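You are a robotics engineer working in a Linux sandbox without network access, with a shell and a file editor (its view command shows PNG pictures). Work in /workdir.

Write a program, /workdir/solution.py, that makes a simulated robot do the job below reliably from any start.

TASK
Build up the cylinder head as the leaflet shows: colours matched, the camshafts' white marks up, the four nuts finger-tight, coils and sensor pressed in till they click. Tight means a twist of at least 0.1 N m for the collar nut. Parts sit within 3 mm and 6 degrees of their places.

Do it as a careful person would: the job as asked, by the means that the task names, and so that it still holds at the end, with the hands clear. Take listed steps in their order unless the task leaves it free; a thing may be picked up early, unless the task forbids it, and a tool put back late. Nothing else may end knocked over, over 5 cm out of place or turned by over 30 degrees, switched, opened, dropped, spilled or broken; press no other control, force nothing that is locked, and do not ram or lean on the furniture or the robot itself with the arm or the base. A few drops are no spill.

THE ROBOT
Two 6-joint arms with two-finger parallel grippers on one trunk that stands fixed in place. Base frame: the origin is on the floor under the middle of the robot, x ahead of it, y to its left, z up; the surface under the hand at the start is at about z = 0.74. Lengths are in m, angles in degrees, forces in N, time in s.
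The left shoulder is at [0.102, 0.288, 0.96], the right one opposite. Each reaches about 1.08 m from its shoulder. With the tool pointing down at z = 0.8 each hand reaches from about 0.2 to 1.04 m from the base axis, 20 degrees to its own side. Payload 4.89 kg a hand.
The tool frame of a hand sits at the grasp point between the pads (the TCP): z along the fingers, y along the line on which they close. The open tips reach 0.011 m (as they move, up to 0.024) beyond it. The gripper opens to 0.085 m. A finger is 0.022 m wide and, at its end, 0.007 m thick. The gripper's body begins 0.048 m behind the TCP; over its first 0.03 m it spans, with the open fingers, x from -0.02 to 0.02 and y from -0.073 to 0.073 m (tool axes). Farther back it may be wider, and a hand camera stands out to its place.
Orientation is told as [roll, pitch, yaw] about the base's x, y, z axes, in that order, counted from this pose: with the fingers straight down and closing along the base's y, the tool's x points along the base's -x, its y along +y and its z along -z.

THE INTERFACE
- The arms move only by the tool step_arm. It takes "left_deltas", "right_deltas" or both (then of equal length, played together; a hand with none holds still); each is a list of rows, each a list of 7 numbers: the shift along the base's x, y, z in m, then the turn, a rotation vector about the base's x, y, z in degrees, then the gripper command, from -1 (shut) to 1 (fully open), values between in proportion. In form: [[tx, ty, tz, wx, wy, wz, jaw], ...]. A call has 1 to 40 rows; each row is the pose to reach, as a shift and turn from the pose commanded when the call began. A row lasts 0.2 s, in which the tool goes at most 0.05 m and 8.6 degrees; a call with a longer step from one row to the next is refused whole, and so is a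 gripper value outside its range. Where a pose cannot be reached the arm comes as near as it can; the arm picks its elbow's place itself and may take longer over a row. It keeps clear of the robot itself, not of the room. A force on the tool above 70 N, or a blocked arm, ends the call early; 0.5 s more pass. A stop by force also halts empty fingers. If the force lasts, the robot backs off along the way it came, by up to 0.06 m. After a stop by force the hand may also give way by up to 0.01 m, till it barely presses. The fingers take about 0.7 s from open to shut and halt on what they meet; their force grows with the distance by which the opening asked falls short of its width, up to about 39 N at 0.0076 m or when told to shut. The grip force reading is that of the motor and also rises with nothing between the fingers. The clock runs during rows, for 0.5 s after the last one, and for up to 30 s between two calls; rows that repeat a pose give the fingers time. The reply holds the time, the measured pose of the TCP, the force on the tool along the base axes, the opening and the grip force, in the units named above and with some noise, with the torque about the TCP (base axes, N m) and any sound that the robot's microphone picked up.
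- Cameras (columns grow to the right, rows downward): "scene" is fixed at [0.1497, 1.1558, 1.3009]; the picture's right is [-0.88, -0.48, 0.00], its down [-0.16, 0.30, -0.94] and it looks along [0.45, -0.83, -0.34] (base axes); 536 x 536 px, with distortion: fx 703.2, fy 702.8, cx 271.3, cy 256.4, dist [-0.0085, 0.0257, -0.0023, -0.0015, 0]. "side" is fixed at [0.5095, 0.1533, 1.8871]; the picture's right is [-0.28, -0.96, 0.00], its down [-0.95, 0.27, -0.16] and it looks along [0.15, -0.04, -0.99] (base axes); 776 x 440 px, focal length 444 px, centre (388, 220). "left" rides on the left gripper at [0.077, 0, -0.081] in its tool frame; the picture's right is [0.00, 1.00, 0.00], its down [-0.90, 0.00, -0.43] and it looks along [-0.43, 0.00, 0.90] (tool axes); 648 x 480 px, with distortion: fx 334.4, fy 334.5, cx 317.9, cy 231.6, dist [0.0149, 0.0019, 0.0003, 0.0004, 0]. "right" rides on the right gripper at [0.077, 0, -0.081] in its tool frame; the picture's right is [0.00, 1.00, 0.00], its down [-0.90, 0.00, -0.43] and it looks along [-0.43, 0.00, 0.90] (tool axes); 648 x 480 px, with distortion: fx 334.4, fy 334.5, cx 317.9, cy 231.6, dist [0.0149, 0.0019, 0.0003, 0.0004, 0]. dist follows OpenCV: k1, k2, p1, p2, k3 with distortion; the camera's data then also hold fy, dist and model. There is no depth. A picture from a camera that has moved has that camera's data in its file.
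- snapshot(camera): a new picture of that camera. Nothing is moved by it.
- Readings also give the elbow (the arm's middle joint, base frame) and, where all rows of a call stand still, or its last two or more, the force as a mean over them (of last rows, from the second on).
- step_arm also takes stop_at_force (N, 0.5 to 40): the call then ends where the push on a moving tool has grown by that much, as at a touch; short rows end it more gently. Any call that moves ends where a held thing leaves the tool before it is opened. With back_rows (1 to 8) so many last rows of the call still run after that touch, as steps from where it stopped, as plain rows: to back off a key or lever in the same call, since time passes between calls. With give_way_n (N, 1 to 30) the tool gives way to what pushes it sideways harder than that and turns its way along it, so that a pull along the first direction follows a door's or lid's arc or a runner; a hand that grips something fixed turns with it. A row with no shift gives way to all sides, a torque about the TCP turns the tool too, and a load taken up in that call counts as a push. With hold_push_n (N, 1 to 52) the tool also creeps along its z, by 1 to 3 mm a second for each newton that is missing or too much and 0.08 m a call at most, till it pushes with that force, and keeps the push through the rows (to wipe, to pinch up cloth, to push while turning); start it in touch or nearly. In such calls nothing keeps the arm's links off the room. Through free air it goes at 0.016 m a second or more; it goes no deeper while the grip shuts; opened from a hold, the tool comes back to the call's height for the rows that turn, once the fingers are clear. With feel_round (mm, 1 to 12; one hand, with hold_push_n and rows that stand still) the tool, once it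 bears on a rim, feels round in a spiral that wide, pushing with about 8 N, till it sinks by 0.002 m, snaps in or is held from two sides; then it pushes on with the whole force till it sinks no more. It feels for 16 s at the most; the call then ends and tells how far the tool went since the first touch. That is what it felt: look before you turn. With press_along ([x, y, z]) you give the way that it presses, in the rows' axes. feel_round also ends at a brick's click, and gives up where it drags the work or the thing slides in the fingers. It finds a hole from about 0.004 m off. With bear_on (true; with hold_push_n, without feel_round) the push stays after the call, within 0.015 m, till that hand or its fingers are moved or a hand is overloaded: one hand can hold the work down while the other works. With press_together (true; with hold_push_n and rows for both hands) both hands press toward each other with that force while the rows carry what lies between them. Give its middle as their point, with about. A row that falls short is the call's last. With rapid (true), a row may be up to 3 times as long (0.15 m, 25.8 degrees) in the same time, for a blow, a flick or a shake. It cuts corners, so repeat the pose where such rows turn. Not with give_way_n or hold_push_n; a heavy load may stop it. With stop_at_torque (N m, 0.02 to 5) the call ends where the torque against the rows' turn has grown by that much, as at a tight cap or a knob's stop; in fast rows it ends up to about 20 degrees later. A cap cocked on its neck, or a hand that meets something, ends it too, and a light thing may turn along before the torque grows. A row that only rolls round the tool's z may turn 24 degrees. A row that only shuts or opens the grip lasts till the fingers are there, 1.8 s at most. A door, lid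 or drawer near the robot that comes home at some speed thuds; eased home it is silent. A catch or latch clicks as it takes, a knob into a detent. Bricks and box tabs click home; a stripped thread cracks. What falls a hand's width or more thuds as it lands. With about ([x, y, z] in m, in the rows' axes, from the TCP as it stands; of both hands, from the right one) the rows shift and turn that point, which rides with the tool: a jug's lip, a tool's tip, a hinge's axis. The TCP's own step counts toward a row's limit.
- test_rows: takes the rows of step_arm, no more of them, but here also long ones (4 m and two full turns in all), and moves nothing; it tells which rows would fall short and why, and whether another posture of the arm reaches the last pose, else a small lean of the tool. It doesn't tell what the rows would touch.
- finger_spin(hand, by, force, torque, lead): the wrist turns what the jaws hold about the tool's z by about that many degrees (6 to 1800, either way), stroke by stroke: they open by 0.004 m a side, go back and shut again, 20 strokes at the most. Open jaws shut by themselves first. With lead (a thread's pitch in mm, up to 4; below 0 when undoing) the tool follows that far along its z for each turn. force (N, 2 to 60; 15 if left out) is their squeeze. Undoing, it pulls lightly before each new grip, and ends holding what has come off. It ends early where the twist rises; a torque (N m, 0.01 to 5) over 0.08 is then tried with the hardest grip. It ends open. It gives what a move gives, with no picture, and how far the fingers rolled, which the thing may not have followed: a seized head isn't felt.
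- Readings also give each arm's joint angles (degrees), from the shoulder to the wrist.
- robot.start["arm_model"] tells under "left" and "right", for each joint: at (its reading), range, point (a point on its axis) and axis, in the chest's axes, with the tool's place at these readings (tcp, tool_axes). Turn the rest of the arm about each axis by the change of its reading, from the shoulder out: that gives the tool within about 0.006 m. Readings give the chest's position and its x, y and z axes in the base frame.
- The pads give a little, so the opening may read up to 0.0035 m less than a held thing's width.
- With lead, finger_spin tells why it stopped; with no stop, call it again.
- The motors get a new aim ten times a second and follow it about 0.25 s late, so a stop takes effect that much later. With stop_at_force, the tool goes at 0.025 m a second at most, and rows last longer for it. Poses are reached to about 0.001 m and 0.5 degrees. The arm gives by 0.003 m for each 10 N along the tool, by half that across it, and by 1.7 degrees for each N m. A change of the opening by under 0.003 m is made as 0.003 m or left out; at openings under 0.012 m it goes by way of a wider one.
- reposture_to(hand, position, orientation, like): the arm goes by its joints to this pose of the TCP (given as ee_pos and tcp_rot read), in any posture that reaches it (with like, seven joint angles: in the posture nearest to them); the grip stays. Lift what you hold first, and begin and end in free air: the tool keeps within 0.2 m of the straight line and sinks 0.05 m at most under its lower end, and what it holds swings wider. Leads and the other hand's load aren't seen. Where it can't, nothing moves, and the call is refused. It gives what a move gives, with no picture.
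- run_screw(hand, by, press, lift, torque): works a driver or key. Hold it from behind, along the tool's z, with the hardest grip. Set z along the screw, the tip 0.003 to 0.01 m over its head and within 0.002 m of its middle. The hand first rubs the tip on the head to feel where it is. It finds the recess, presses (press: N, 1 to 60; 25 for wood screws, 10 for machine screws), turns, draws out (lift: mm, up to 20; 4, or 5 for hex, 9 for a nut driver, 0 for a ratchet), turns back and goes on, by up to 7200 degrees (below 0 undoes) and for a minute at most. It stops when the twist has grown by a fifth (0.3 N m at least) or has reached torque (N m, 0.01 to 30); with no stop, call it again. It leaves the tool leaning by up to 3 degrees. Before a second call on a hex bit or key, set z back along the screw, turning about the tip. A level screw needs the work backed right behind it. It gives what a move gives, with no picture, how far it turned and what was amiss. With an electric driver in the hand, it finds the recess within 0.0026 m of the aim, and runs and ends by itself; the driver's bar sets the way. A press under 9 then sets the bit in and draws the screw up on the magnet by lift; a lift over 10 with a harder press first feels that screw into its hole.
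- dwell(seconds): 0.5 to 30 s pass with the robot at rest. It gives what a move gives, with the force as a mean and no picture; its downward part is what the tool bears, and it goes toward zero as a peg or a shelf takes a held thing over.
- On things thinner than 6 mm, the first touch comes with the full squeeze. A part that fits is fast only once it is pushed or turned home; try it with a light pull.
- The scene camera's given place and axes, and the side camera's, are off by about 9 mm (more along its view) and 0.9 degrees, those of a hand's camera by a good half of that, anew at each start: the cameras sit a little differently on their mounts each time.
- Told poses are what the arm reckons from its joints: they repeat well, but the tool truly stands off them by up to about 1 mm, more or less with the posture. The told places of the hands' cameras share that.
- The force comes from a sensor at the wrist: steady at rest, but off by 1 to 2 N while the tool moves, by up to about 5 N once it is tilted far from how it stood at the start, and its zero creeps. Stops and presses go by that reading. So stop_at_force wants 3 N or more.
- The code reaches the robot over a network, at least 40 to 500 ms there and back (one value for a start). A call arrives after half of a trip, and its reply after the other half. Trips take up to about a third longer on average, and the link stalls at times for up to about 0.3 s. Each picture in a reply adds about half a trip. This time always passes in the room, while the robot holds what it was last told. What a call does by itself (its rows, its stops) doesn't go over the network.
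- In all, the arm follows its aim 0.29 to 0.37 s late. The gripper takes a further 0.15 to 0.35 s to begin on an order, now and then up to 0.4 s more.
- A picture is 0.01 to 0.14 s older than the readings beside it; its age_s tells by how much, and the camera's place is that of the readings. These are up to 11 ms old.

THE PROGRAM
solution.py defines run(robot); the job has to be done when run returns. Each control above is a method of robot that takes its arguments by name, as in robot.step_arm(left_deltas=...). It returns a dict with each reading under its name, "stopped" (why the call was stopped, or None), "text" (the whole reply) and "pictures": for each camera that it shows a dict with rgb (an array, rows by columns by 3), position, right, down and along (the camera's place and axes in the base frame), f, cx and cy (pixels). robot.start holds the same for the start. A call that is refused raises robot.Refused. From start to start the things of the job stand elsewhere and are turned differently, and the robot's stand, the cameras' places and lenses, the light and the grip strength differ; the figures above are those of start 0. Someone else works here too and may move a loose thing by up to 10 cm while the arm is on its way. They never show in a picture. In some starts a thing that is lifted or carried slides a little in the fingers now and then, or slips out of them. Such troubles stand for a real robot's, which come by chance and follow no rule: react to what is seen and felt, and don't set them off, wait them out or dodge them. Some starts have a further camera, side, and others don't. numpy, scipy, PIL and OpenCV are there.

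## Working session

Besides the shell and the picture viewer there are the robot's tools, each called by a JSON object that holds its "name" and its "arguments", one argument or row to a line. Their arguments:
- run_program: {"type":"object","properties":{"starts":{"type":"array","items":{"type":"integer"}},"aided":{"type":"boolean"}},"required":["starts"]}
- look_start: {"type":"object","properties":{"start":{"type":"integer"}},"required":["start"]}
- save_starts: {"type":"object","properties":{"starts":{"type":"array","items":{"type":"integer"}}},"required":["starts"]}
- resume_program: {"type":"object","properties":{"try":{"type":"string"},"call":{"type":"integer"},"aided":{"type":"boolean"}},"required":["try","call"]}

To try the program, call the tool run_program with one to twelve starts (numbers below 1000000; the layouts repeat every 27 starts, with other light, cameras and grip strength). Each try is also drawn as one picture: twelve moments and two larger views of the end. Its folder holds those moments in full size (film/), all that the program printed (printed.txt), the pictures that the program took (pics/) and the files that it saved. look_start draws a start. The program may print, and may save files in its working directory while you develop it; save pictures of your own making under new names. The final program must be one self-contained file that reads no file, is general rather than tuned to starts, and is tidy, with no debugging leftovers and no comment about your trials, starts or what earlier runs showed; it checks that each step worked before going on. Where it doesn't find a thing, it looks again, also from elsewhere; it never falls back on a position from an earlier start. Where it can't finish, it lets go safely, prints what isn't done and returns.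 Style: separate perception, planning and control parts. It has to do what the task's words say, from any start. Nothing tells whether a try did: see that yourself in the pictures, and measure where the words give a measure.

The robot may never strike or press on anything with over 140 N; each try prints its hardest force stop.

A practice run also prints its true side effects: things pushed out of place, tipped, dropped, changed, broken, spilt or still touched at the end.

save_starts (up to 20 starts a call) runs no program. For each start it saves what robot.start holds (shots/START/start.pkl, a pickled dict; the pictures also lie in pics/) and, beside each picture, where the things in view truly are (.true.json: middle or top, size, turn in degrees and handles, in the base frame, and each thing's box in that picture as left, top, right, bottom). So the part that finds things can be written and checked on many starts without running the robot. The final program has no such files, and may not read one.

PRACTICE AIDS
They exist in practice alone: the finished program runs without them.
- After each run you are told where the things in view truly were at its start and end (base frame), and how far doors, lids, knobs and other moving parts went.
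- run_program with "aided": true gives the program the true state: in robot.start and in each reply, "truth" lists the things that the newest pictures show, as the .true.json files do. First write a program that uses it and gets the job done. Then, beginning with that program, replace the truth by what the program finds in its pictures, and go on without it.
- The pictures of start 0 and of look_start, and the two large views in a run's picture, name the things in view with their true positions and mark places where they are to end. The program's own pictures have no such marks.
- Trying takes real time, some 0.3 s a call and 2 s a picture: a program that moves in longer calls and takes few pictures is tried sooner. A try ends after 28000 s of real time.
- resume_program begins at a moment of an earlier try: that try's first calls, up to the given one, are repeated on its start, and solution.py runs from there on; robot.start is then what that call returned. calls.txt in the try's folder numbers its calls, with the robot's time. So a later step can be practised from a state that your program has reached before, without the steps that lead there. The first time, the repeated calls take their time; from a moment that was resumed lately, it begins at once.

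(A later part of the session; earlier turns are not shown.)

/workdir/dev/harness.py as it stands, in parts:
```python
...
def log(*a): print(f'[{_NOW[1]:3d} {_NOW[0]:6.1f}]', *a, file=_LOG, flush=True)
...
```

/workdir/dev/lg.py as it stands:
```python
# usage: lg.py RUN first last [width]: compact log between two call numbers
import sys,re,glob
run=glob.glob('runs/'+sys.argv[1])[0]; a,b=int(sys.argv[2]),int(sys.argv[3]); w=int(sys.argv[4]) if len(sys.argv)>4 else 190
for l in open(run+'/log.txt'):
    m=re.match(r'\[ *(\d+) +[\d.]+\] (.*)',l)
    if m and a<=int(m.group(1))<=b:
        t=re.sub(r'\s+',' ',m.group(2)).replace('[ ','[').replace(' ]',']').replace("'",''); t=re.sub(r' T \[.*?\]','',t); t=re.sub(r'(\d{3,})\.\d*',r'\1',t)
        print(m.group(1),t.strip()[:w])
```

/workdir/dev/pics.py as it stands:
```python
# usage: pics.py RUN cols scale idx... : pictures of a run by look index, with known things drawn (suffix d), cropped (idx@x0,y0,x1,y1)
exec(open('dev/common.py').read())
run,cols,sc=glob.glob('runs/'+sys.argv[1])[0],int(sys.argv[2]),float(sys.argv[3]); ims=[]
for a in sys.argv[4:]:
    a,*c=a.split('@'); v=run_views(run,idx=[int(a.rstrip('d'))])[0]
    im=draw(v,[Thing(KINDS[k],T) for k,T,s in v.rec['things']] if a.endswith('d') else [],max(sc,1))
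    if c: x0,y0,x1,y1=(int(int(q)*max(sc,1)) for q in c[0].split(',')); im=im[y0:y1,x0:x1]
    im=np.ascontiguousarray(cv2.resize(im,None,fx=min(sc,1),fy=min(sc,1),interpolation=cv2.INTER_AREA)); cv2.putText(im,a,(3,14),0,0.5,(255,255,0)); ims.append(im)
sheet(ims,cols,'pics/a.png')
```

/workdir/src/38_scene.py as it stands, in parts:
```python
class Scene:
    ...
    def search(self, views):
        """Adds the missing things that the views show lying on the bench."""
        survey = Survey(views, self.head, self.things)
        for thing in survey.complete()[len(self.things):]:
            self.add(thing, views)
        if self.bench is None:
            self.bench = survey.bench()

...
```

```bash
cd /workdir; python3 dev/lg.py 018_start98 578 600 230 | grep -v "look \|track" | cut -c1-230 | head -40; python3 dev/lg.py 018_start74 222 330 170 | grep -E "==|TROUBLE|FOUND|CAND|FORCED|MISSED|SHOVE|DROPPED|thud|GAVE|inspected|SLID|ODD" | head -50
```

```text
578 . r 15 [503 -637 891] [-4.8 13.5 -20.5] F [-0.3 -1.3 -0.6] w 85.1 0.1
579 inspected bridge [467 -640 748] [-0. -0.01 1.]
579 == bridge 2 right cost 1.3 final True lean 1 0 to [0. 0. 1.]
580 . r 1 [503 -637 890] [-4.9 13.5 -20.5] F [-0.2 -1.5 -1.] w 35.7 0.0
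581 . r 5 [467 -640 806] [-0.1 -0.2 -27.5] F [0.4 -1.6 -1.] w 35.7 0.1
583 . r 7 {stop_at_force: 5} [467 -640 777] [-0.2 -0.2 -27.5] F [0. -1.5 -0.8] w 35.7 0.1
584 . r 1 [467 -640 777] [-0.2 0.3 -27.5] F [0.2 -1.3 -1.] w 20.1 51.8
585 . r 5 {stop_at_force: 30} [467 -640 788] [-0.2 0.3 -27.5] F [-0.1 -1.7 -3.] w 20.1 51.7
586 . r 32 [465 -315 902] [0.1 0.5 0.1] F [-0.1 -1.9 -2.5] w 20.1 52.0
587 in hand [-0.1 0.02 0.53 0. -0.73 0.11] q 0.75 72 36 wide [-0.11 0.03 0.97 -0.01 -1.17 0.13] 0.8 72 40
587 head seen off by [-0.01 0.27 0.17]
588 . r 2 [464 -315 898] [0.1 0.5 0.1] F [-0.2 -1.5 -2.4] w 20.1 51.9
589 . r 1 [464 -315 898] [0.1 0.5 0.1] F [0. -1.4 -2.1] w 20.1 52.0
590 . r 1 [465 -314 897] [0. 0.5 0.2] F [0.1 -1.6 -2.2] w 20.1 52.0
591 . r 1 [465 -315 898] [0.1 0.5 0.1] F [0.2 -1.6 -2.3] w 20.1 51.6
592 . r 19 {stop_at_force: 6.0} [465 -315 866] [0. 0.4 0.1] F [-0.1 -1.2 -1.3] w 20.1 51.5 stopped in row 19 (right hand): the force on the tool changed by as much as was asked; the commanded pose now lies on the rows line, as far
592 lowered [0.23 -0.35 0.41] [-0.1 -1.2 -1.3]
593 . r 1 [466 -312 866] [0.7 0.6 0.] F [0.3 -2. -1.5] w 25.1 0.2 stops so far: 1, the hardest at 70 N | stopped in row 1 (right hand): the force on the tool passed its limit at 70 N (the readings are from after the stop); the com
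594 . r 4 [466 -313 910] [0.7 0.6 -0.1] F [0.1 -1.4 -1.6] w 25.1 0.1 stops so far: 1, the hardest at 70 N
595 sits bridge 2 1 0.82 69 39 [19, 11, 15] [0.19 0.64 -1. -0.47 -1.35 -0.13]
596 . r 1 [466 -313 910] [0.7 0.6 -0.1] F [-0.2 -1.6 -1.6] w 85.1 0.1 stops so far: 1, the hardest at 70 N
597 . r 6 [485 -196 987] [-6.1 12.7 19.4] F [-0.4 -1.9 -1.8] w 85.1 0.1 stops so far: 1, the hardest at 70 N
599 . r 7 [456 -267 985] [10.7 -9.1 39.3] F [0.1 -1.3 -0.9] w 85.1 0.0 stops so far: 1, the hardest at 70 N
600 roll 0.707206686399304
600 sits bridge 1 2 0.82 172 99 [49, 58, 50] [0.45 -0.18 0.54 0.37 0.02 -0.12]
600 sits bridge 2 2 0.82 140 80 [24, 38, 38] [0.12 0.72 0.4 -0.56 -0.13 -0.04]
600 #### STATE before red camshaft call 600 real 1955
222 FORCED DROP blue camshaft at height 76
222 DROPPED blue camshaft [924 49.75 872]
233 CANDIDATE blue camshaft [911 82.8 759] [1. -0. 0.08] 0.65
237 FOUND blue camshaft [911 82.96 758] [0.99 0.08 0.08] 0.56 stage 0
237 TROUBLE a blue camshaft was not where it had been
241 inspected blue camshaft [911 83.34 758] [0.99 0.08 0.07]
241 SHOVE blue camshaft [911 83.34 758] [23.44 -15.31 0.] left 15
256 CANDIDATE blue camshaft [915 82.3 758] [1. 0.06 0.07] 0.58
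261 FOUND blue camshaft [914 82.37 758] [0.98 -0.17 0.08] 0.55 stage 0
261 TROUBLE a blue camshaft was not where it had been
266 inspected blue camshaft [915 82.28 758] [0.98 -0.17 0.08]
266 SHOVE blue camshaft [915 82.28 758] [-10.26 26.05 0.] right 15
281 CANDIDATE blue camshaft [906 101 758] [-1. -0.02 0.07] 0.55
292 CANDIDATE blue camshaft [906 101 759] [1. -0.05 0.07] 0.53
296 FOUND blue camshaft [906 101 759] [0.98 -0.17 0.07] 0.56 stage 1
296 TROUBLE a blue camshaft was not where it had been
300 inspected blue camshaft [906 101 758] [0.99 -0.15 0.08]
300 SHOVE blue camshaft [906 101 758] [15.36 -34.76 0.] left 0
313 CANDIDATE blue camshaft [900 94.65 759] [1. -0. 0.08] 0.56
318 FOUND blue camshaft [900 94.92 758] [0.89 -0.45 0.08] 0.58 stage 0
318 TROUBLE a blue camshaft was not where it had been
322 inspected blue camshaft [900 94.89 758] [0.89 -0.45 0.08]
322 SHOVE blue camshaft [900 94.89 758] [31.07 -21.88 0.] right 15
```

```bash
cd /workdir; python3 dev/lg.py 018_start74 230 270 170 | grep "look "; python3 dev/lg.py 018_start74 330 700 150 | grep -E "==|TROUBLE|FOUND|FORCED|MISSED|SHOVE|DROPPED|thud|GAVE|SLID|ODD" | grep -v "was not where" | head -40; python3 dev/lg.py 018_start98 586 596 150 | grep "look "
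```

```text
230 . look right 64
233 . look left 65
235 . look left 66
237 . look left 67
239 . look left 68
241 . look left 69
251 . look left 70
253 . look left 71
256 . look left 72
258 . look left 73
261 . look right 74
264 . look left 75
266 . look left 76
340 FOUND blue camshaft [906 95.74 759] [0.89 -0.46 0.08] 0.56 stage 0
344 SHOVE blue camshaft [906 95.81 758] [10.45 -25.98 0.] left 0
365 FOUND blue camshaft [902 91.54 758] [0.7 -0.71 0.08] 0.56 stage 0
369 SHOVE blue camshaft [902 91.63 758] [21.89 -17.46 0.] left 15
390 FOUND blue camshaft [906 92.64 758] [0.72 -0.69 0.08] 0.55 stage 0
395 SHOVE blue camshaft [906 92.38 759] [9.39 -26.38 0.] left 15
416 FOUND blue camshaft [913 74.18 758] [0.71 -0.7 0.07] 0.53 stage 0
422 SHOVE blue camshaft [913 73.94 757] [21.78 -17.6 0.] right 30
441 FOUND blue camshaft [918 73.92 758] [0.71 -0.7 0.07] 0.55 stage 0
445 SHOVE blue camshaft [918 73.73 758] [-15.58 23.27 0.] right 30
464 FOUND blue camshaft [903 96.85 758] [0.72 -0.69 0.08] 0.55 stage 0
468 SHOVE blue camshaft [903 96.84 758] [8.96 -26.53 0.] left 0
488 FOUND blue camshaft [909 77.84 758] [0.72 -0.69 0.08] 0.56 stage 0
495 SHOVE blue camshaft [909 77.66 758] [21.74 -17.65 0.] left 15
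517 FOUND blue camshaft [914 78.19 758] [0.7 -0.71 0.08] 0.54 stage 0
522 SHOVE blue camshaft [914 77.96 758] [-15.41 23.38 0.] right 30
541 FOUND blue camshaft [902 101 758] [0.72 -0.69 0.07] 0.53 stage 0
546 SHOVE blue camshaft [902 102 758] [8.06 -26.81 0.] left 0
568 FOUND blue camshaft [910 82.22 758] [0.71 -0.7 0.08] 0.56 stage 0
575 SHOVE blue camshaft [910 81.47 759] [-9.13 26.47 0.] right 15
598 FOUND blue camshaft [905 82.69 758] [0.61 -0.79 0.08] 0.54 stage 0
605 SHOVE blue camshaft [905 82.22 759] [20.96 -18.57 0.] right 15
628 FOUND blue camshaft [904 81.9 758] [-0.89 -0.45 0.08] 0.56 stage 0
633 == red camshaft left cost 2.3 final True lean 20 16 to [1. 0. 0.]
643 FORCED DROP red camshaft at height 99
643 DROPPED red camshaft [807 -2.77 895]
658 FOUND red camshaft [858 37.29 838] [0.48 0.88 -0.05] 0.59 stage 0
663 == red camshaft left cost 5.9 final False lean 7 47 to [1. -0.01 -0.]
667 MISSED True 0.0346 0.0184
689 FOUND red camshaft [858 37.12 838] [0.56 0.83 -0.05] 0.63 stage 0
693 == red camshaft left cost 5.7 final False lean 3 47 to [1. -0.01 -0.]
697 MISSED True 0.0338 0.0184
587 . look right 181
595 . look right 182
```

```bash
cd /workdir; python3 dev/pics.py 018_start74 2 1 65 68d 75 76d; cp pics/a.png pics/b.png; python3 dev/pics.py 018_start98 2 1 181 182
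```

```text
(no output)
```

View /workdir/pics/b.png

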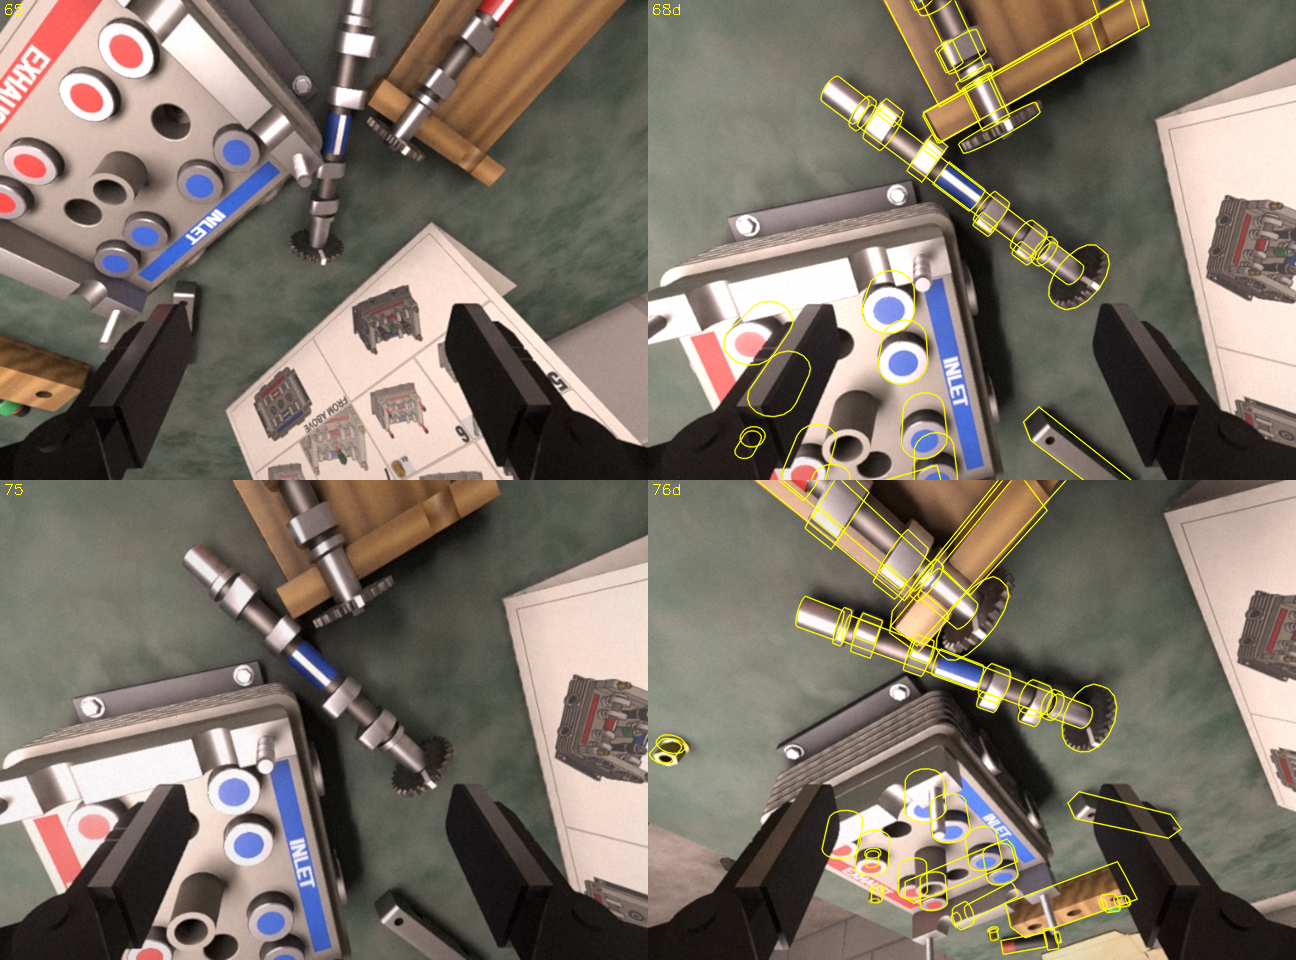

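View /workdir/pics/a.png

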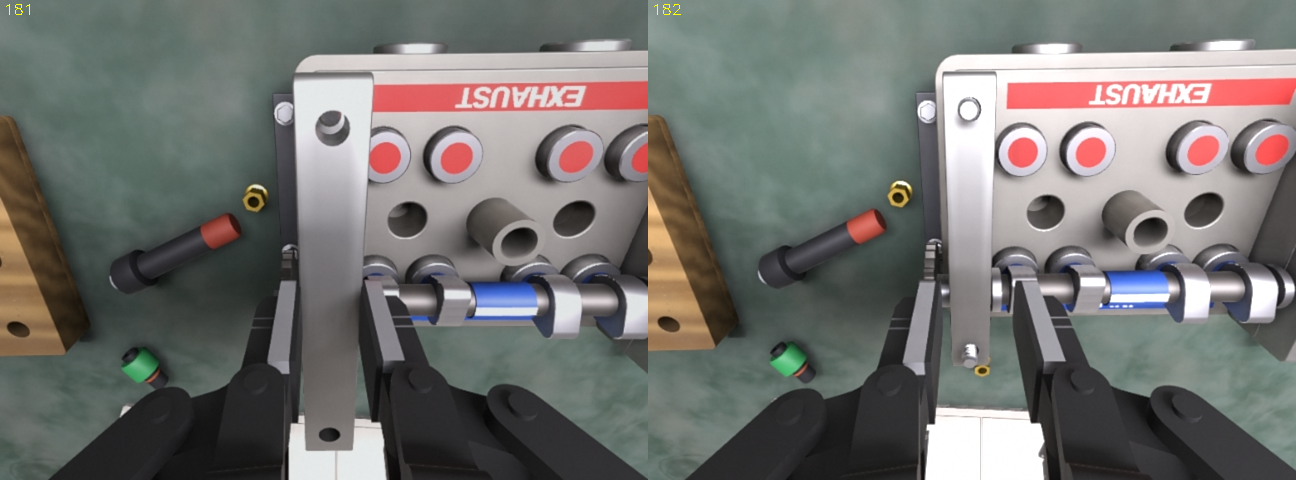

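```bash
cd /workdir; python3 - <<'E'
import re,glob
for run in sorted(glob.glob('runs/01[4-8]*')):
    L=open(run+'/log.txt').read().split('\n'); out=[]
    for i,l in enumerate(L):
        if 'lowered' in l and ' w 20' in L[i-1]:
            m=re.search(r'\} \[(.*?)\] \[(.*?)\]',L[i-1]); n=re.search(r' w ([\d.]+)',L[i+1])
            out.append(m.group(1).split()[2]+'/'+(n.group(1) if n else '?'))
    print(run[5:],*out,end=' | ')
E
echo; sed -n 1,60p src/22_parts.py | grep -n -A22 "def camshaft"; cat src/20_things.py | tail -30
```

```text
014_start28 | 014_start29 | 014_start30 859.7/26.1 866.3/26.4 | 014_start31 | 014_start32 | 014_start33 858.6/26.0 866.2/26.0 | 015_start1 857.8/26.0 865.5/26.0 | 015_start2 | 015_start3 866.5/26.0 | 015_start5 864.9/20.5 864.5/20.1 886./20.1 866.3/20.1 865.7/20.1 865./20.1 865.7/20.1 865.2/25.8 | 016_start34 865.9/26.4 865.9/26.4 | 016_start35 857.8/26.0 867.8/26.4 | 016_start37 | 016_start40 856.8/26.0 865.9/26.5 | 016_start41 868.4/25.6 866.3/26.4 | 016_start42 | 016_start43 | 016_start44 | 016_start47 861.8/26.0 866.6/26.0 | 016_start52 864.7/25.6 866.1/26.4 | 016_start55 857.4/26.5 865.8/26.5 | 016_start57 | 017_start68 | 017_start70 857.5/26.4 894.7/20.0 895.4/20.0 895.6/20.0 893.3/20.0 893.3/20.0 893.2/20.0 895.6/20.0 896./20.0 893.6/20.0 894.2/20.0 894.1/20.0 894.1/20.0 893.8/20.0 893.7/20.0 893.5/20.0 894.1/20.0 893.7/20.0 891.5/20.0 893.7/20.0 893.8/20.0 893.3/20.0 897./20.0 896.5/20.0 895.5/20.0 894./20.0 893.6/20.0 893.1/20.0 894.5/20.0 894.1/20.0 893.4/20.0 896.3/20.0 894.6/20.0 894.1/20.0 898.1/20.0 897.2/20.0 895.3/20.0 897.5/20.0 896.7/20.0 894.8/20.0 896.7/20.0 896.4/20.0 895.8/20.0 | 017_start71 857.8/25.9 868.5/26.4 | 017_start82 857.4/26.4 867.4/26.4 | 018_start60 858.2/26.0 865.6/26.0 | 018_start63 865.8/26.5 866.8/26.5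 | 018_start66 | 018_start74 862./25.8 857.2/25.5 | 018_start97 856.8/26.0 857.4/25.7 | 018_start98 857.2/25.8 866./25.1 | 
48:def camshaft(colour):
49-    solids = [rod(9.2, -15.2, 15.2), rod(8.3, -75, 75), rod(9.3, 79, 106.3), rod(9.3, -100.5, -79),
50-              rod(11.5, 75, 79), rod(11.5, -79, -75), rod(26.5, 106.3, 112.4)]
51-    outlines = [Flanks(9.2, -13, 13, CUE[colour]), Ring(9.3, -100.5, count=16)]
52-    outlines += [Ring(25, z, count=32) for z in (106.3, 112.4)]
53-    for way in (-1, 1):
54-        outlines += [Hoop(9.2, 15.2 * way, way, CUE[colour]), Hoop(11.5, 79 * way, way, count=16),
55-                     Flanks(9.3, 82 * way, 98 * way, step=3.0), Flanks(8.3, 37 * way, 53 * way, step=3.0)]
56-        for z in (28 * way, 62 * way):
57-            solids += [rod(12.5, z - 6, z + 6), rod(5.5, z - 6, z + 6, 10, 10 * way)]
58-            outlines += [Hoop(12.5, z + 6 * side, side, count=16) for side in (-1, 1)]
59-    shaft = grid([0], [0], [*range(-96, -18, 8), *range(20, 100, 8)])
60-    kind = Kind(f"{colour} camshaft", 1, solids, outlines, colour, (0, 0, 0),


HEAD = head_model()
DECK_SPOTS = np.array([(x, y, 0) for x in (-45, -8, 0, 8, 45) for y in (-50, -18, 18, 50)], float) * MM

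FINGER_OPEN = 0.0853


def fingertip(opening):
    """How far the fingertips stand beyond the TCP at this opening."""
    return (np.sqrt(57.5 ** 2 - (opening / MM / 2 - 5.7) ** 2) - 33.0) * MM


def hand_solids(opening):
    """The hand in its tool frame: its fingertips, its linkages and its body."""
    half, tip = opening / MM / 2, fingertip(opening) / MM
    crank = np.arcsin(37 / 57.5) - np.arcsin((half - 5.7) / 57.5) - 0.117
    tips, links = [], []
    for side in (-1, 1):
        knuckle = (0, side * (30.6 + 31.7 * np.cos(crank)), -83.5 + 31.7 * np.sin(crank))
        tips += [box((-11, 11), (side * half, side * (half + 7)), (tip - 37.5, tip)),
                 box((-8.5, 8.5), (side * (half + 7), side * (half + 13.3)), (tip - 37.5, tip - 6))]
        links += [box((-14, 14), (side * (half + 1), side * (half + 20)), (tip - 50, tip - 37.5)),
                  bar((0, side * (half + 25), tip - 44), knuckle, 15, 8),
                  bar((0, side * (half + 7.5), tip - 44), (0, side * 13, -77), 19, 6)]
    body = [box((-20, 20), (-26, 26), (-64, -48)), box((-20, 20), (-46, 46), (-102, -64)), rod(39, -200, -101),
            box((-57, -30), (-19, 19), (-122, -83)), bar((87, 0, -111), (76, 0, -87), 15, 16)]
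    return tips, links, body
```

```bash
cd /workdir; python3 dev/lg.py 018_start74 655 700 220 | grep -v "track\|sits" | grep -E "look |stopped|MISSED|==|last" | head -30;  python3 dev/lg.py 018_start74 700 1300 150 | grep -E "==|TROUBLE|FOUND|FORCED|MISSED|SHOVE|DROPPED|thud|GAVE|SLID|ODD" | grep -v "was not where" | head -30
```

```text
656 . look right 184
658 . look right 185
661 . look left 186
663 . look left 187
663 == red camshaft left cost 5.9 final False lean 7 47 to [1. -0.01 -0.]
666 . look left 188
666 last look [-0.39 0.06 0.61]
667 . l 8 {stop_at_force: 5} [854 50.7 880] [-11.3 -2.3 -71.5] F [-1.3 -1. 0.7] w 34.6 0.0 stopped in row 4 (left hand): the force on the tool changed by as much as was asked; the commanded pose now lies on the rows line, as
667 MISSED True 0.0346 0.0184
673 . look right 189
678 . look left 190
683 . look right 191
685 . look right 192
689 . look left 193
691 . look left 194
693 . look left 195
693 == red camshaft left cost 5.7 final False lean 3 47 to [1. -0.01 -0.]
696 . look left 196
696 last look [0.04 0.11 -0.03]
697 . l 8 {stop_at_force: 5} [859 45.5 877] [9.1 2. 108] F [-1.8 -4.3 -0.7] w 33.8 0.1 stopped in row 4 (left hand): the force on the tool changed by as much as was asked; the commanded pose now lies on the rows line, as far
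697 MISSED True 0.0338 0.0184
717 FOUND red camshaft [858 36.93 838] [-0.99 0.16 -0.05] 0.61 stage 0
722 == red camshaft left cost 8.4 final False lean 9 47 to [1. -0.01 -0.]
726 MISSED True 0.0346 0.0184
746 FOUND red camshaft [858 37.31 837] [-0.98 0.19 -0.05] 0.63 stage 0
751 == red camshaft left cost 8.0 final False lean 6 47 to [1. -0.01 -0.]
755 MISSED True 0.0338 0.0184
775 FOUND red camshaft [858 37.14 838] [-0.99 0.16 -0.05] 0.63 stage 0
780 == red camshaft left cost 10.4 final False lean 48 60 to [0.26 -0.96 0.]
784 MISSED True 0.0338 0.0184
804 FOUND red camshaft [858 36.29 836] [0.81 0.58 -0.04] 0.57 stage 0
809 == red camshaft right cost 3.9 final True lean 3 34 to [1. 0. 0.]
814 MISSED True 0.0338 0.0184
827 FOUND red camshaft [858 36.19 836] [0.79 0.61 -0.03] 0.61 stage 0
832 == red camshaft left cost 4.8 final False lean 7 35 to [1. -0.01 -0.]
849 == red camshaft left cost 2.2 final True lean 15 16 to [1. 0. 0.]
868 == bridge 1 right cost 2.5 final True lean 8 0 to [0. 0. 1.]
885 == bridge 2 left cost 5.2 final False lean 12 12 to [0. 0. 1.]
903 == bridge 2 right cost 2.0 final True lean 0 0 to [0. 0. 1.]
927 SHOVE blue camshaft [905 82.19 758] [20.85 -18.69 0.] left 0
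949 FOUND blue camshaft [921 63.92 758] [0.46 -0.88 0.08] 0.56 stage 0
955 SHOVE blue camshaft [921 63.71 758] [-1.31 27.97 0.] right 30
974 FOUND blue camshaft [922 65.13 758] [0.48 -0.87 0.09] 0.6 stage 0
981 SHOVE blue camshaft [922 65.6 758] [-15.7 23.19 0.] right 30
1001 FOUND blue camshaft [906 87.3 758] [-0.59 -0.8 0.08] 0.56 stage 0
1007 SHOVE blue camshaft [906 87.45 758] [21.14 -18.36 0.] right 30
1028 FOUND blue camshaft [907 87.65 758] [0.48 -0.87 0.08] 0.58 stage 0
1032 SHOVE blue camshaft [908 87.6 758] [8.79 -26.58 0.] left 30
1057 FOUND blue camshaft [911 78.01 758] [0.5 -0.86 0.08] 0.59 stage 0
1063 SHOVE blue camshaft [911 77.92 758] [-8.78 26.59 0.] left 30
1086 FOUND blue camshaft [907 92.31 758] [-0.81 -0.58 0.07] 0.58 stage 0
```

```bash
cd /workdir; python3 dev/pics.py 018_start74 2 1 186d 187d 188d 196d; python3 dev/lg.py 018_start63 540 640 200 | grep -E "==|TROUBLE|FOUND|CAND|FORCED|MISSED|SHOVE|DROPPED|thud|GAVE|SLID|ODD" | head -20; sed -n 60,70p src/22_parts.py
```

```text
548 == coil 1 right cost 4.7 final True lean 22 65 to [0. 0. 1.]
557 . r 4 [596 -33.4 878] [0. -44.6 9.2] F [-0.9 1.6 0.3] w 36.7 0.1 heard: thud, thud
558 FORCED DROP coil at height 11
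558 DROPPED coil [598 -33.76 832]
566 CANDIDATE coil [655 4.9 813] [-0.98 -0. 0.18] 0.34
572 CANDIDATE coil [661 53.85 835] [-1. 0.05 0.03] 0.32
572 CANDIDATE coil [666 1.31 854] [-0.99 0. 0.13] 0.31
600 CANDIDATE coil [655 2.75 815] [1. -0. -0.08] 0.32
600 CANDIDATE coil [713 69.91 828] [-0.01 -0.05 1.] 0.31
615 CANDIDATE coil [708 144 757] [1. -0. -0.05] 0.33
615 CANDIDATE coil [655 2.75 815] [1. -0. -0.08] 0.32
615 TROUBLE a coil cant be found
617 == coil 1 right cost 2.9 final True lean 58 30 to [0. 0. 1.]
620 TROUBLE a coil has moved
623 == coil 1 right cost 2.9 final True lean 57 30 to [0. 0. 1.]
    kind = Kind(f"{colour} camshaft", 1, solids, outlines, colour, (0, 0, 0),
                [resting(32.3, 0), resting(18, 4.6), resting(43, 0)],
                [("grey", shaft, 1.0), ("grey", grid([0], [-20, -14, 14, 20], [109]), 0.3)], usual=3, sway=8.0, plausible=0.36)
    kind.marks = [Line((9.6, 2.6 * way, -14), (9.6, 2.6 * way, 14), -way * EY, CUE[colour], 1.5) for way in (-1, 1)]
    kind.marks += [Line((27.3, 2 * way, 106.3), (27.3, 2 * way, 112.4), way * EY, LIGHT, 1.0) for way in (-1, 1)]
    return kind


def bridge():
    def edge(x, z, stretches):
        return [Line((x, a, z), (x, b, z), (x, 0, z - 10), step=5.0) for a, b in stretches]
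```

View /workdir/pics/a.png

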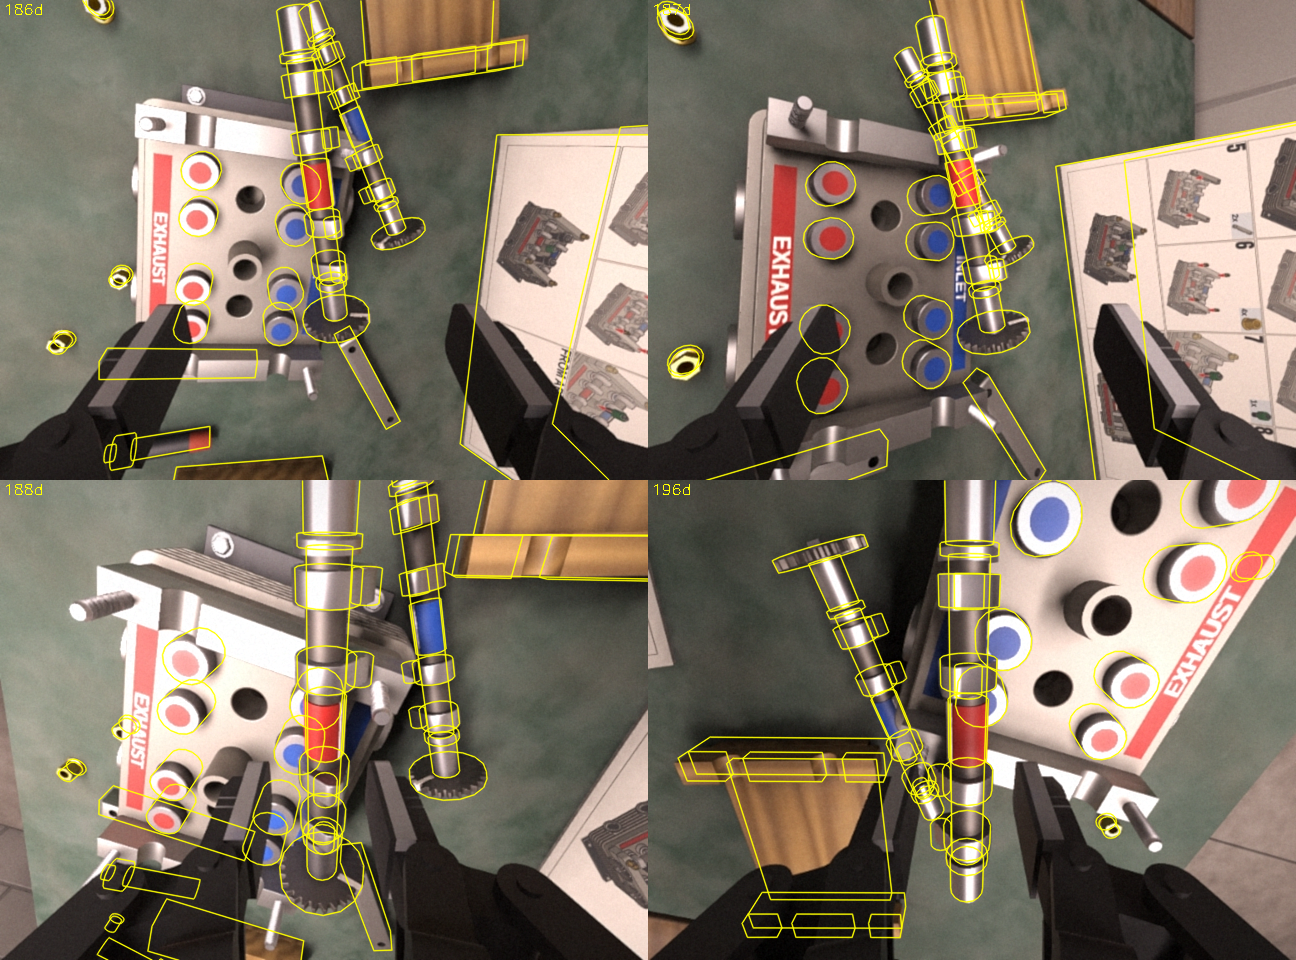

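```bash
cd /workdir; cat src/52_collision.py; sed -n 1,40p src/20_things.py; cat dev/common.py | head -60
```

```text
class Body:
    """Clusters of surface points that ride with the tool, each with the gap it wants to keep."""

    CLUSTER = 16

    def __init__(self, groups):
        clusters, gaps = [], []
        for solids, step, gap in groups:
            pending = [solid.skin(step) for solid in solids]
            while pending:
                points = pending.pop()
                if len(points) > self.CLUSTER:
                    order = np.argsort(points[:, np.argmax(np.ptp(points, axis=0))], kind="stable")
                    pending += np.array_split(points[order], 2)
                else:
                    clusters.append(np.resize(points, (self.CLUSTER, 3)))
                    gaps.append(gap)
        self.points, self.gaps = np.array(clusters), np.array(gaps)
        self.centres = self.points.mean(1)
        self.radii = np.linalg.norm(self.points - self.centres[:, None], axis=-1).max(1)

    def clearance(self, poses, obstacles, cap=8 * MM):
        """For each tool pose, the room left beyond the wanted gaps, told up to cap."""
        result = np.full(len(poses), cap)
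        centres = place(poses, self.centres)
        margins = self.radii + self.gaps + cap
        for obstacle, near in neighbours(centres, margins, obstacles):
            rows, clusters = np.nonzero((obstacle.distance(centres[:, near]) < margins[near]) & (result > -5 * MM)[:, None])
            distances = obstacle.distance(place(poses[rows], self.points[near[clusters]]))
            np.minimum.at(result, rows, distances.min(-1, initial=1.0) - self.gaps[near[clusters]])
        return result


def neighbours(tracks, margins, obstacles):
    """Each obstacle that may come within the margins of some tracks (poses x tracks x 3), with those tracks."""
    low, high = tracks.min(0, initial=9.0) - margins[:, None], tracks.max(0, initial=-9.0) + margins[:, None]
    bounds = np.array([obstacle.bounds for obstacle in obstacles]).reshape(-1, 2, 3)
    near = ((bounds[:, None, 0] < high) & (bounds[:, None, 1] > low)).all(-1)
    return [(obstacles[i], np.flatnonzero(near[i])) for i in np.flatnonzero(near.any(1))]


@lru_cache(maxsize=64)
def hand_body(opening, load=(), load_gap=0.0):
    tips, links, body = hand_solids(opening)
    return Body([(tips, 4.5 * MM, 0.8 * MM), (links, 8 * MM, 2.5 * MM), (body, 11 * MM, 5 * MM),
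                 (load, 7 * MM, load_gap)])


def lean_and_spin(R):
    """A tool orientation as its lean from straight down (a rotation vector) and its spin about the vertical."""
    lean = swing(-EZ, R[:3, 2])
    return turn_vector(lean), heading((lean.T @ R[:3, :3] @ TOOL_DOWN)[:, 0])


def tool_rotation(lean, spin):
    return Rotation.from_rotvec(lean, degrees=True).as_matrix() @ turn(EZ, spin) @ TOOL_DOWN


def glide(A, B, long_way=False, step=0.04, turn_step=7.0):
    """Poses from A (left out) to B along a straight line, starting and ending gently."""
    (lean_a, spin_a), (lean_b, spin_b) = lean_and_spin(A), lean_and_spin(B)
    spin = wrap(spin_b - spin_a)
    spin -= 360.0 * np.sign(spin) * long_way
    rows = max(np.linalg.norm(B[:3, 3] - A[:3, 3]) / step,
               np.hypot(np.linalg.norm(lean_b - lean_a), 1.15 * spin) / turn_step)
    speeds = np.ones(1) if rows < 0.3 else np.r_[0.5, np.ones(int(np.ceil(rows)) - 1), 0.5]
    share = np.cumsum(speeds)[:, None] / speeds.sum()
    return pose(A[:3, 3] + share * (B[:3, 3] - A[:3, 3]),
                tool_rotation(lean_a + share * (lean_b - lean_a), spin_a + share[:, 0] * spin))


class Planner:
    """Finds poses and ways that one arm can take among the obstacles."""

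    WRIST_RADIUS = 0.075

    def __init__(self, kinematics):
        self.kinematics = kinematics

    def reaches(self, poses, spare=6 * MM, margin=4.0):
        """Whether the arm can take these poses, and without reaching across the other one's shoulder."""
        joints, left, points = self.kinematics.solve(poses)
        out, other = (point[..., :2] - self.kinematics.shoulder[:2] for point in (points[..., -1, :], self.kinematics.other_shoulder))
        passing = np.linalg.norm(out * np.clip(dot(out, other) / dot(out, out), 0, 1)[..., None] - other, axis=-1)
        limits = self.kinematics.limits
        inside = ((joints > limits[:, 0] + margin) & (joints < limits[:, 1] - margin)).all(-1)
        return inside & (passing > 0.29) & (left > spare) & (left < 0.62) & (np.abs(joints[..., 4] - 90) < 66)

    def clearance(self, poses, body, obstacles, cap=8 * MM):
        """Room round the hand, its load and the wrist at each pose."""
        joints = self.kinematics.solve(poses)[2]
        links = np.concatenate([joints, (joints[:, 1:] + joints[:, :-1]) / 2], axis=1)
        result = body.clearance(poses, obstacles, cap)
        for obstacle, near in neighbours(links, np.full(links.shape[1], self.WRIST_RADIUS + cap), obstacles):
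            result = np.minimum(result, obstacle.distance(links[:, near]).min(-1) - self.WRIST_RADIUS)
        return result

    def drawn_in(self, poses, spare=12 * MM):
        """The poses, drawn towards the shoulder where they lie out of reach."""
        for _ in range(3):
            lack = np.maximum(spare - self.kinematics.solve(poses)[1], 0.0)
            inward = unit((self.kinematics.shoulder - poses[..., :3, 3]) * [1, 1, 0])
            poses = shifted(poses, 1.1 * lack[..., None] * inward)
        return poses

    def leg(self, A, B):
        """A straight way from A to B on which the wrist turns the way that its stop allows, or None."""
        spare = min(12 * MM, *self.kinematics.solve(np.array([A, B]))[1])
        for long_way in (False, True):
            poses = self.drawn_in(glide(A, B, long_way), spare)
            joints = self.kinematics.solve(np.concatenate([A[None], poses]))[0]
            if np.abs(np.diff(joints, axis=0)).max() < 60 and np.abs(joints[:, 5]).max() < 174.5:
                return poses
        return None

    def column(self, T, height):
        """Poses from T up to this height, as straight up as the reach allows."""
        if height < T[2, 3] + MM:
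            return T[None]
        spare = min(12 * MM, self.kinematics.solve(T)[1])
        return np.concatenate([T[None], self.drawn_in(glide(T, shifted(T, (height - T[2, 3]) * EZ)), spare)])

    def keeps_clear(self, poses, body, obstacles, room):
        """Whether a way leaves this much room, or near its ends as much as there is."""
        poses = halved(halved(poses))
        clearances = self.clearance(poses, body, obstacles, 0.02)
        gone = np.linalg.norm(poses[:, None, :3, 3] - poses[[0, -1], :3, 3], axis=-1)
        wanted = np.min(clearances[[0, -1]] - 1.5 * MM + np.maximum(gone - 0.04, 0) / 6, axis=1)
        return (clearances >= np.minimum(wanted, room)).all()

    def way(self, A, B, body, obstacles):
        """The lowest way from A to B that keeps clear, going up, across and down if need be; or None."""
        low, high = sorted([A[2, 3], B[2, 3]])
        for room, height in product((0.012, 0.0), (low, *np.arange(high, max(low + 0.4, high + 0.1), 0.035))):
            up, down = self.column(A, height), self.column(B, height)
            across = self.leg(up[-1], down[-1])
            if across is not None:
                poses = np.concatenate([up, across, down[-2::-1]]) if len(down) > 1 else np.concatenate([up, across])
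                if self.keeps_clear(poses, body, obstacles, room):
                    return poses[1:]
        return None


def halved(poses):
    """A way with a further pose in the middle of each step."""
    middles = (poses[1:] + poses[:-1]) / 2
    middles[:, :3, :3] = Rotation.from_matrix(middles[:, :3, :3]).as_matrix()
    result = np.empty((2 * len(poses) - 1, 4, 4))
    result[::2], result[1::2] = poses, middles
    return result


# ======================================================================================
# THE THINGS: shapes in mm, each in a frame of its own
# ======================================================================================

# The head's frame lies in the middle of its deck, x towards the sprockets, y towards the inlet.
BENCH_LEVEL = 0.74
DECK_HEIGHT = 66.0
WALL_TOP, BOSS_TOP, STUD_TOP = 22.5, 28.0, 52.0
ROW_Y = {"blue": 36.0, "red": -36.0}
BORE_X = (-62.0, 62.0, -28.0, 28.0)
WELL_X = (-45.0, 45.0)
WALL_X = (-90.0, 90.0)
STUD_Y = (60.0, -60.0)
LABEL_Y = 62.0
THREAD_PITCH = 1.25 * MM
CUE = {"blue": BLUE, "red": RED}
# The part of the bench that is searched and worked in, as limits along the head's x and y.
ZONE = np.array([(-560.0, 560.0), (-340.0, 440.0)])


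def saddle_walls(foot, top, cue=ANY):
    """The two end walls of the head or of the cradle, with their slots for the camshafts."""
    solids, outlines = [], []
    for x in WALL_X:
        solids.append(box((x - 10, x + 10), (-73, 73), (foot, top - 9)))
        for y in ((-73.2, -45), (-27, 27), (45, 73.2)):
            solids.append(box((x - 10, x + 10), y, (top - 9, top)))
            outlines += rectangle((x - 9.9, x + 9.9), y, top, cue, 5.0)
    return solids, outlines


def head_model():
    solids, outlines = saddle_walls(0, WALL_TOP)
    solids += [box((-100, 100), (-73, 73), (-DECK_HEIGHT, -0.6)), box((-107, 107), (-82, 82), (-DECK_HEIGHT, -9)),
               box((-123, 123), (-62, 62), (-DECK_HEIGHT, 11 - DECK_HEIGHT)), rod(12.2, 0, BOSS_TOP)]
    solids += [bar((x, -89, -33), (x, 89, -33), 19) for x in WELL_X]
    solids += [rod(4, WALL_TOP, STUD_TOP, x, y) for x in WALL_X for y in STUD_Y]
    for colour, radius in (("blue", 14.45), ("red", 13.05)):
        middle = np.sign(ROW_Y[colour]) * LABEL_Y
        outlines += [Ring(radius, -0.5, DARK, x, ROW_Y[colour], 20) for x in BORE_X]
import pickle,glob,sys,os,time,json
exec(''.join(open(f).read() for f in sorted(glob.glob('/workdir/src/*.py'))))
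log=(lambda *a:print("   ",*a)) if os.environ.get("LOG") else lambda *a:None
np.set_printoptions(precision=2,suppress=True,linewidth=200)
def sheet(ims,cols,out):
    h=max(i.shape[0] for i in ims); w=max(i.shape[1] for i in ims)
    ims=[cv2.copyMakeBorder(np.ascontiguousarray(i),0,h-i.shape[0],0,w-i.shape[1],cv2.BORDER_CONSTANT) for i in ims]
    while len(ims)%cols: ims.append(np.zeros_like(ims[0]))
    cv2.imwrite(out,np.vstack([np.hstack(ims[i:i+cols]) for i in range(0,len(ims),cols)])[...,::-1])
def ortho(view,T,xr,yr,res=0.25,grid=10,gain=1.0):
    xs=np.arange(xr[0],xr[1]+1e-6,res); ys=np.arange(yr[1],yr[0]-1e-6,-res)
    P=np.stack(list(np.meshgrid(xs,ys))+[np.zeros((len(ys),len(xs)))],-1)*MM
    px=view.project(place(T,P)).astype(np.float32)
    im=np.clip(cv2.remap(view.raw,px,None,cv2.INTER_CUBIC)*gain,0,255).astype(np.uint8)
    if grid:
        o=im.copy()
        for x in np.arange(np.ceil(xr[0]/grid)*grid,xr[1],grid):
            u=int(round((x-xr[0])/res)); cv2.line(o,(u,0),(u,im.shape[0]),(255,255,0),1); cv2.putText(im,f'{x:.0f}',(u+2,10),0,0.35,(0,255,255))
        for y in np.arange(np.ceil(yr[0]/grid)*grid,yr[1],grid):
            v=int(round((yr[1]-y)/res)); cv2.line(o,(0,v),(im.shape[1],v),(255,255,0),1); cv2.putText(im,f'{y:.0f}',(2,v-2),0,0.35,(0,255,255))
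        im=cv2.addWeighted(im,0.7,o,0.3,0)
    return im
def overlay(view,items,sc=3,pad=15,crop=True,others=(),gain=1.0):
    im=cv2.resize(np.clip(view.raw*gain,0,255).astype(np.uint8),None,fx=sc,fy=sc,interpolation=cv2.INTER_CUBIC); allp=[]
    for model,T in items:
        m=Match(view,model,T,2,others); px=view.project(place(T,m.points)); e=m.errors(T); allp.append(px)
        for p,ee,w in zip(px,e,m.weights):
            cv2.circle(im,tuple(np.round(((p+0.5)*sc-0.5)*16).astype(int)),16,(0,255,0) if abs(ee)<0.8 and w>0.3 else (255,0,255),-1,cv2.LINE_AA,4)
    if crop and len(np.vstack(allp)):
        a=np.vstack(allp); lo=np.maximum(a.min(0)-pad,0).astype(int)*sc; hi=(a.max(0)+pad).astype(int)*sc
        im=im[lo[1]:hi[1],lo[0]:hi[0]]
    return im
def fit_dims(views,builder,dims,pose_of,spread,dspread=3.0,reaches=(5,4,3,2,2),others=(),fixed=()):
    names=[k for k in dims if k not in fixed]; dims=dict(dims); x=np.zeros(len(spread)); n=len(x); tot=np.zeros(len(names))
    for reach in reaches:
        M=builder(**dims); T=pose_of(x); data=[]
        for v in views:
            eye=place(inverse(T),v.eye); P=outline_points(M.outlines,eye)[0]
            m=Match(v,M,T,reach,others)
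            if not len(m.points): continue
            idx=np.array([np.argmin(np.linalg.norm(P-q,axis=1)) for q in m.points]); J=[]
            for k in names:
                for eps in(1e-4,-1e-4):
                    Q=outline_points(builder(**{**dims,k:dims[k]+eps}).outlines,eye)[0]
                    if len(Q)==len(P): break
                J.append((Q-P)[idx]/eps if len(Q)==len(P) else 0*P[idx])
            data.append((m,np.array(J)))
        def res(y):
            T=pose_of(y[:n])
            return np.concatenate([dot(m.view.project(place(T,m.points+np.tensordot(y[n:],J,1)))-m.edges,m.normals) for m,J in data])
        y,sd=robust_solve(res,np.concatenate([m.weights for m,J in data]),np.r_[spread,[dspread]*len(names)],np.r_[x,np.zeros(len(names))],0.45*reach)
        x=y[:n]
        for k,dv in zip(names,y[n:]): dims[k]+=dv
    print({k:round(float(v),2) for k,v in dims.items()},'x',x,'px',np.median(np.abs(res(y))).round(2))
    return dims,pose_of(x)
def load0(pattern,run='runs/004_start0'):
    c=pickle.load(open('dev/cal1.pkl','rb')); out=[]
    fing=[box((-12,12),(s*42,s*60),(-60,12)) for s in(-1,1)]
    for f in sorted(glob.glob(f'{run}/{pattern}.pkl')):
        p=pickle.load(open(f,'rb')); F=c['frames'].get(f,camera_frame(p)@c['corr'][p['cam']])
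```

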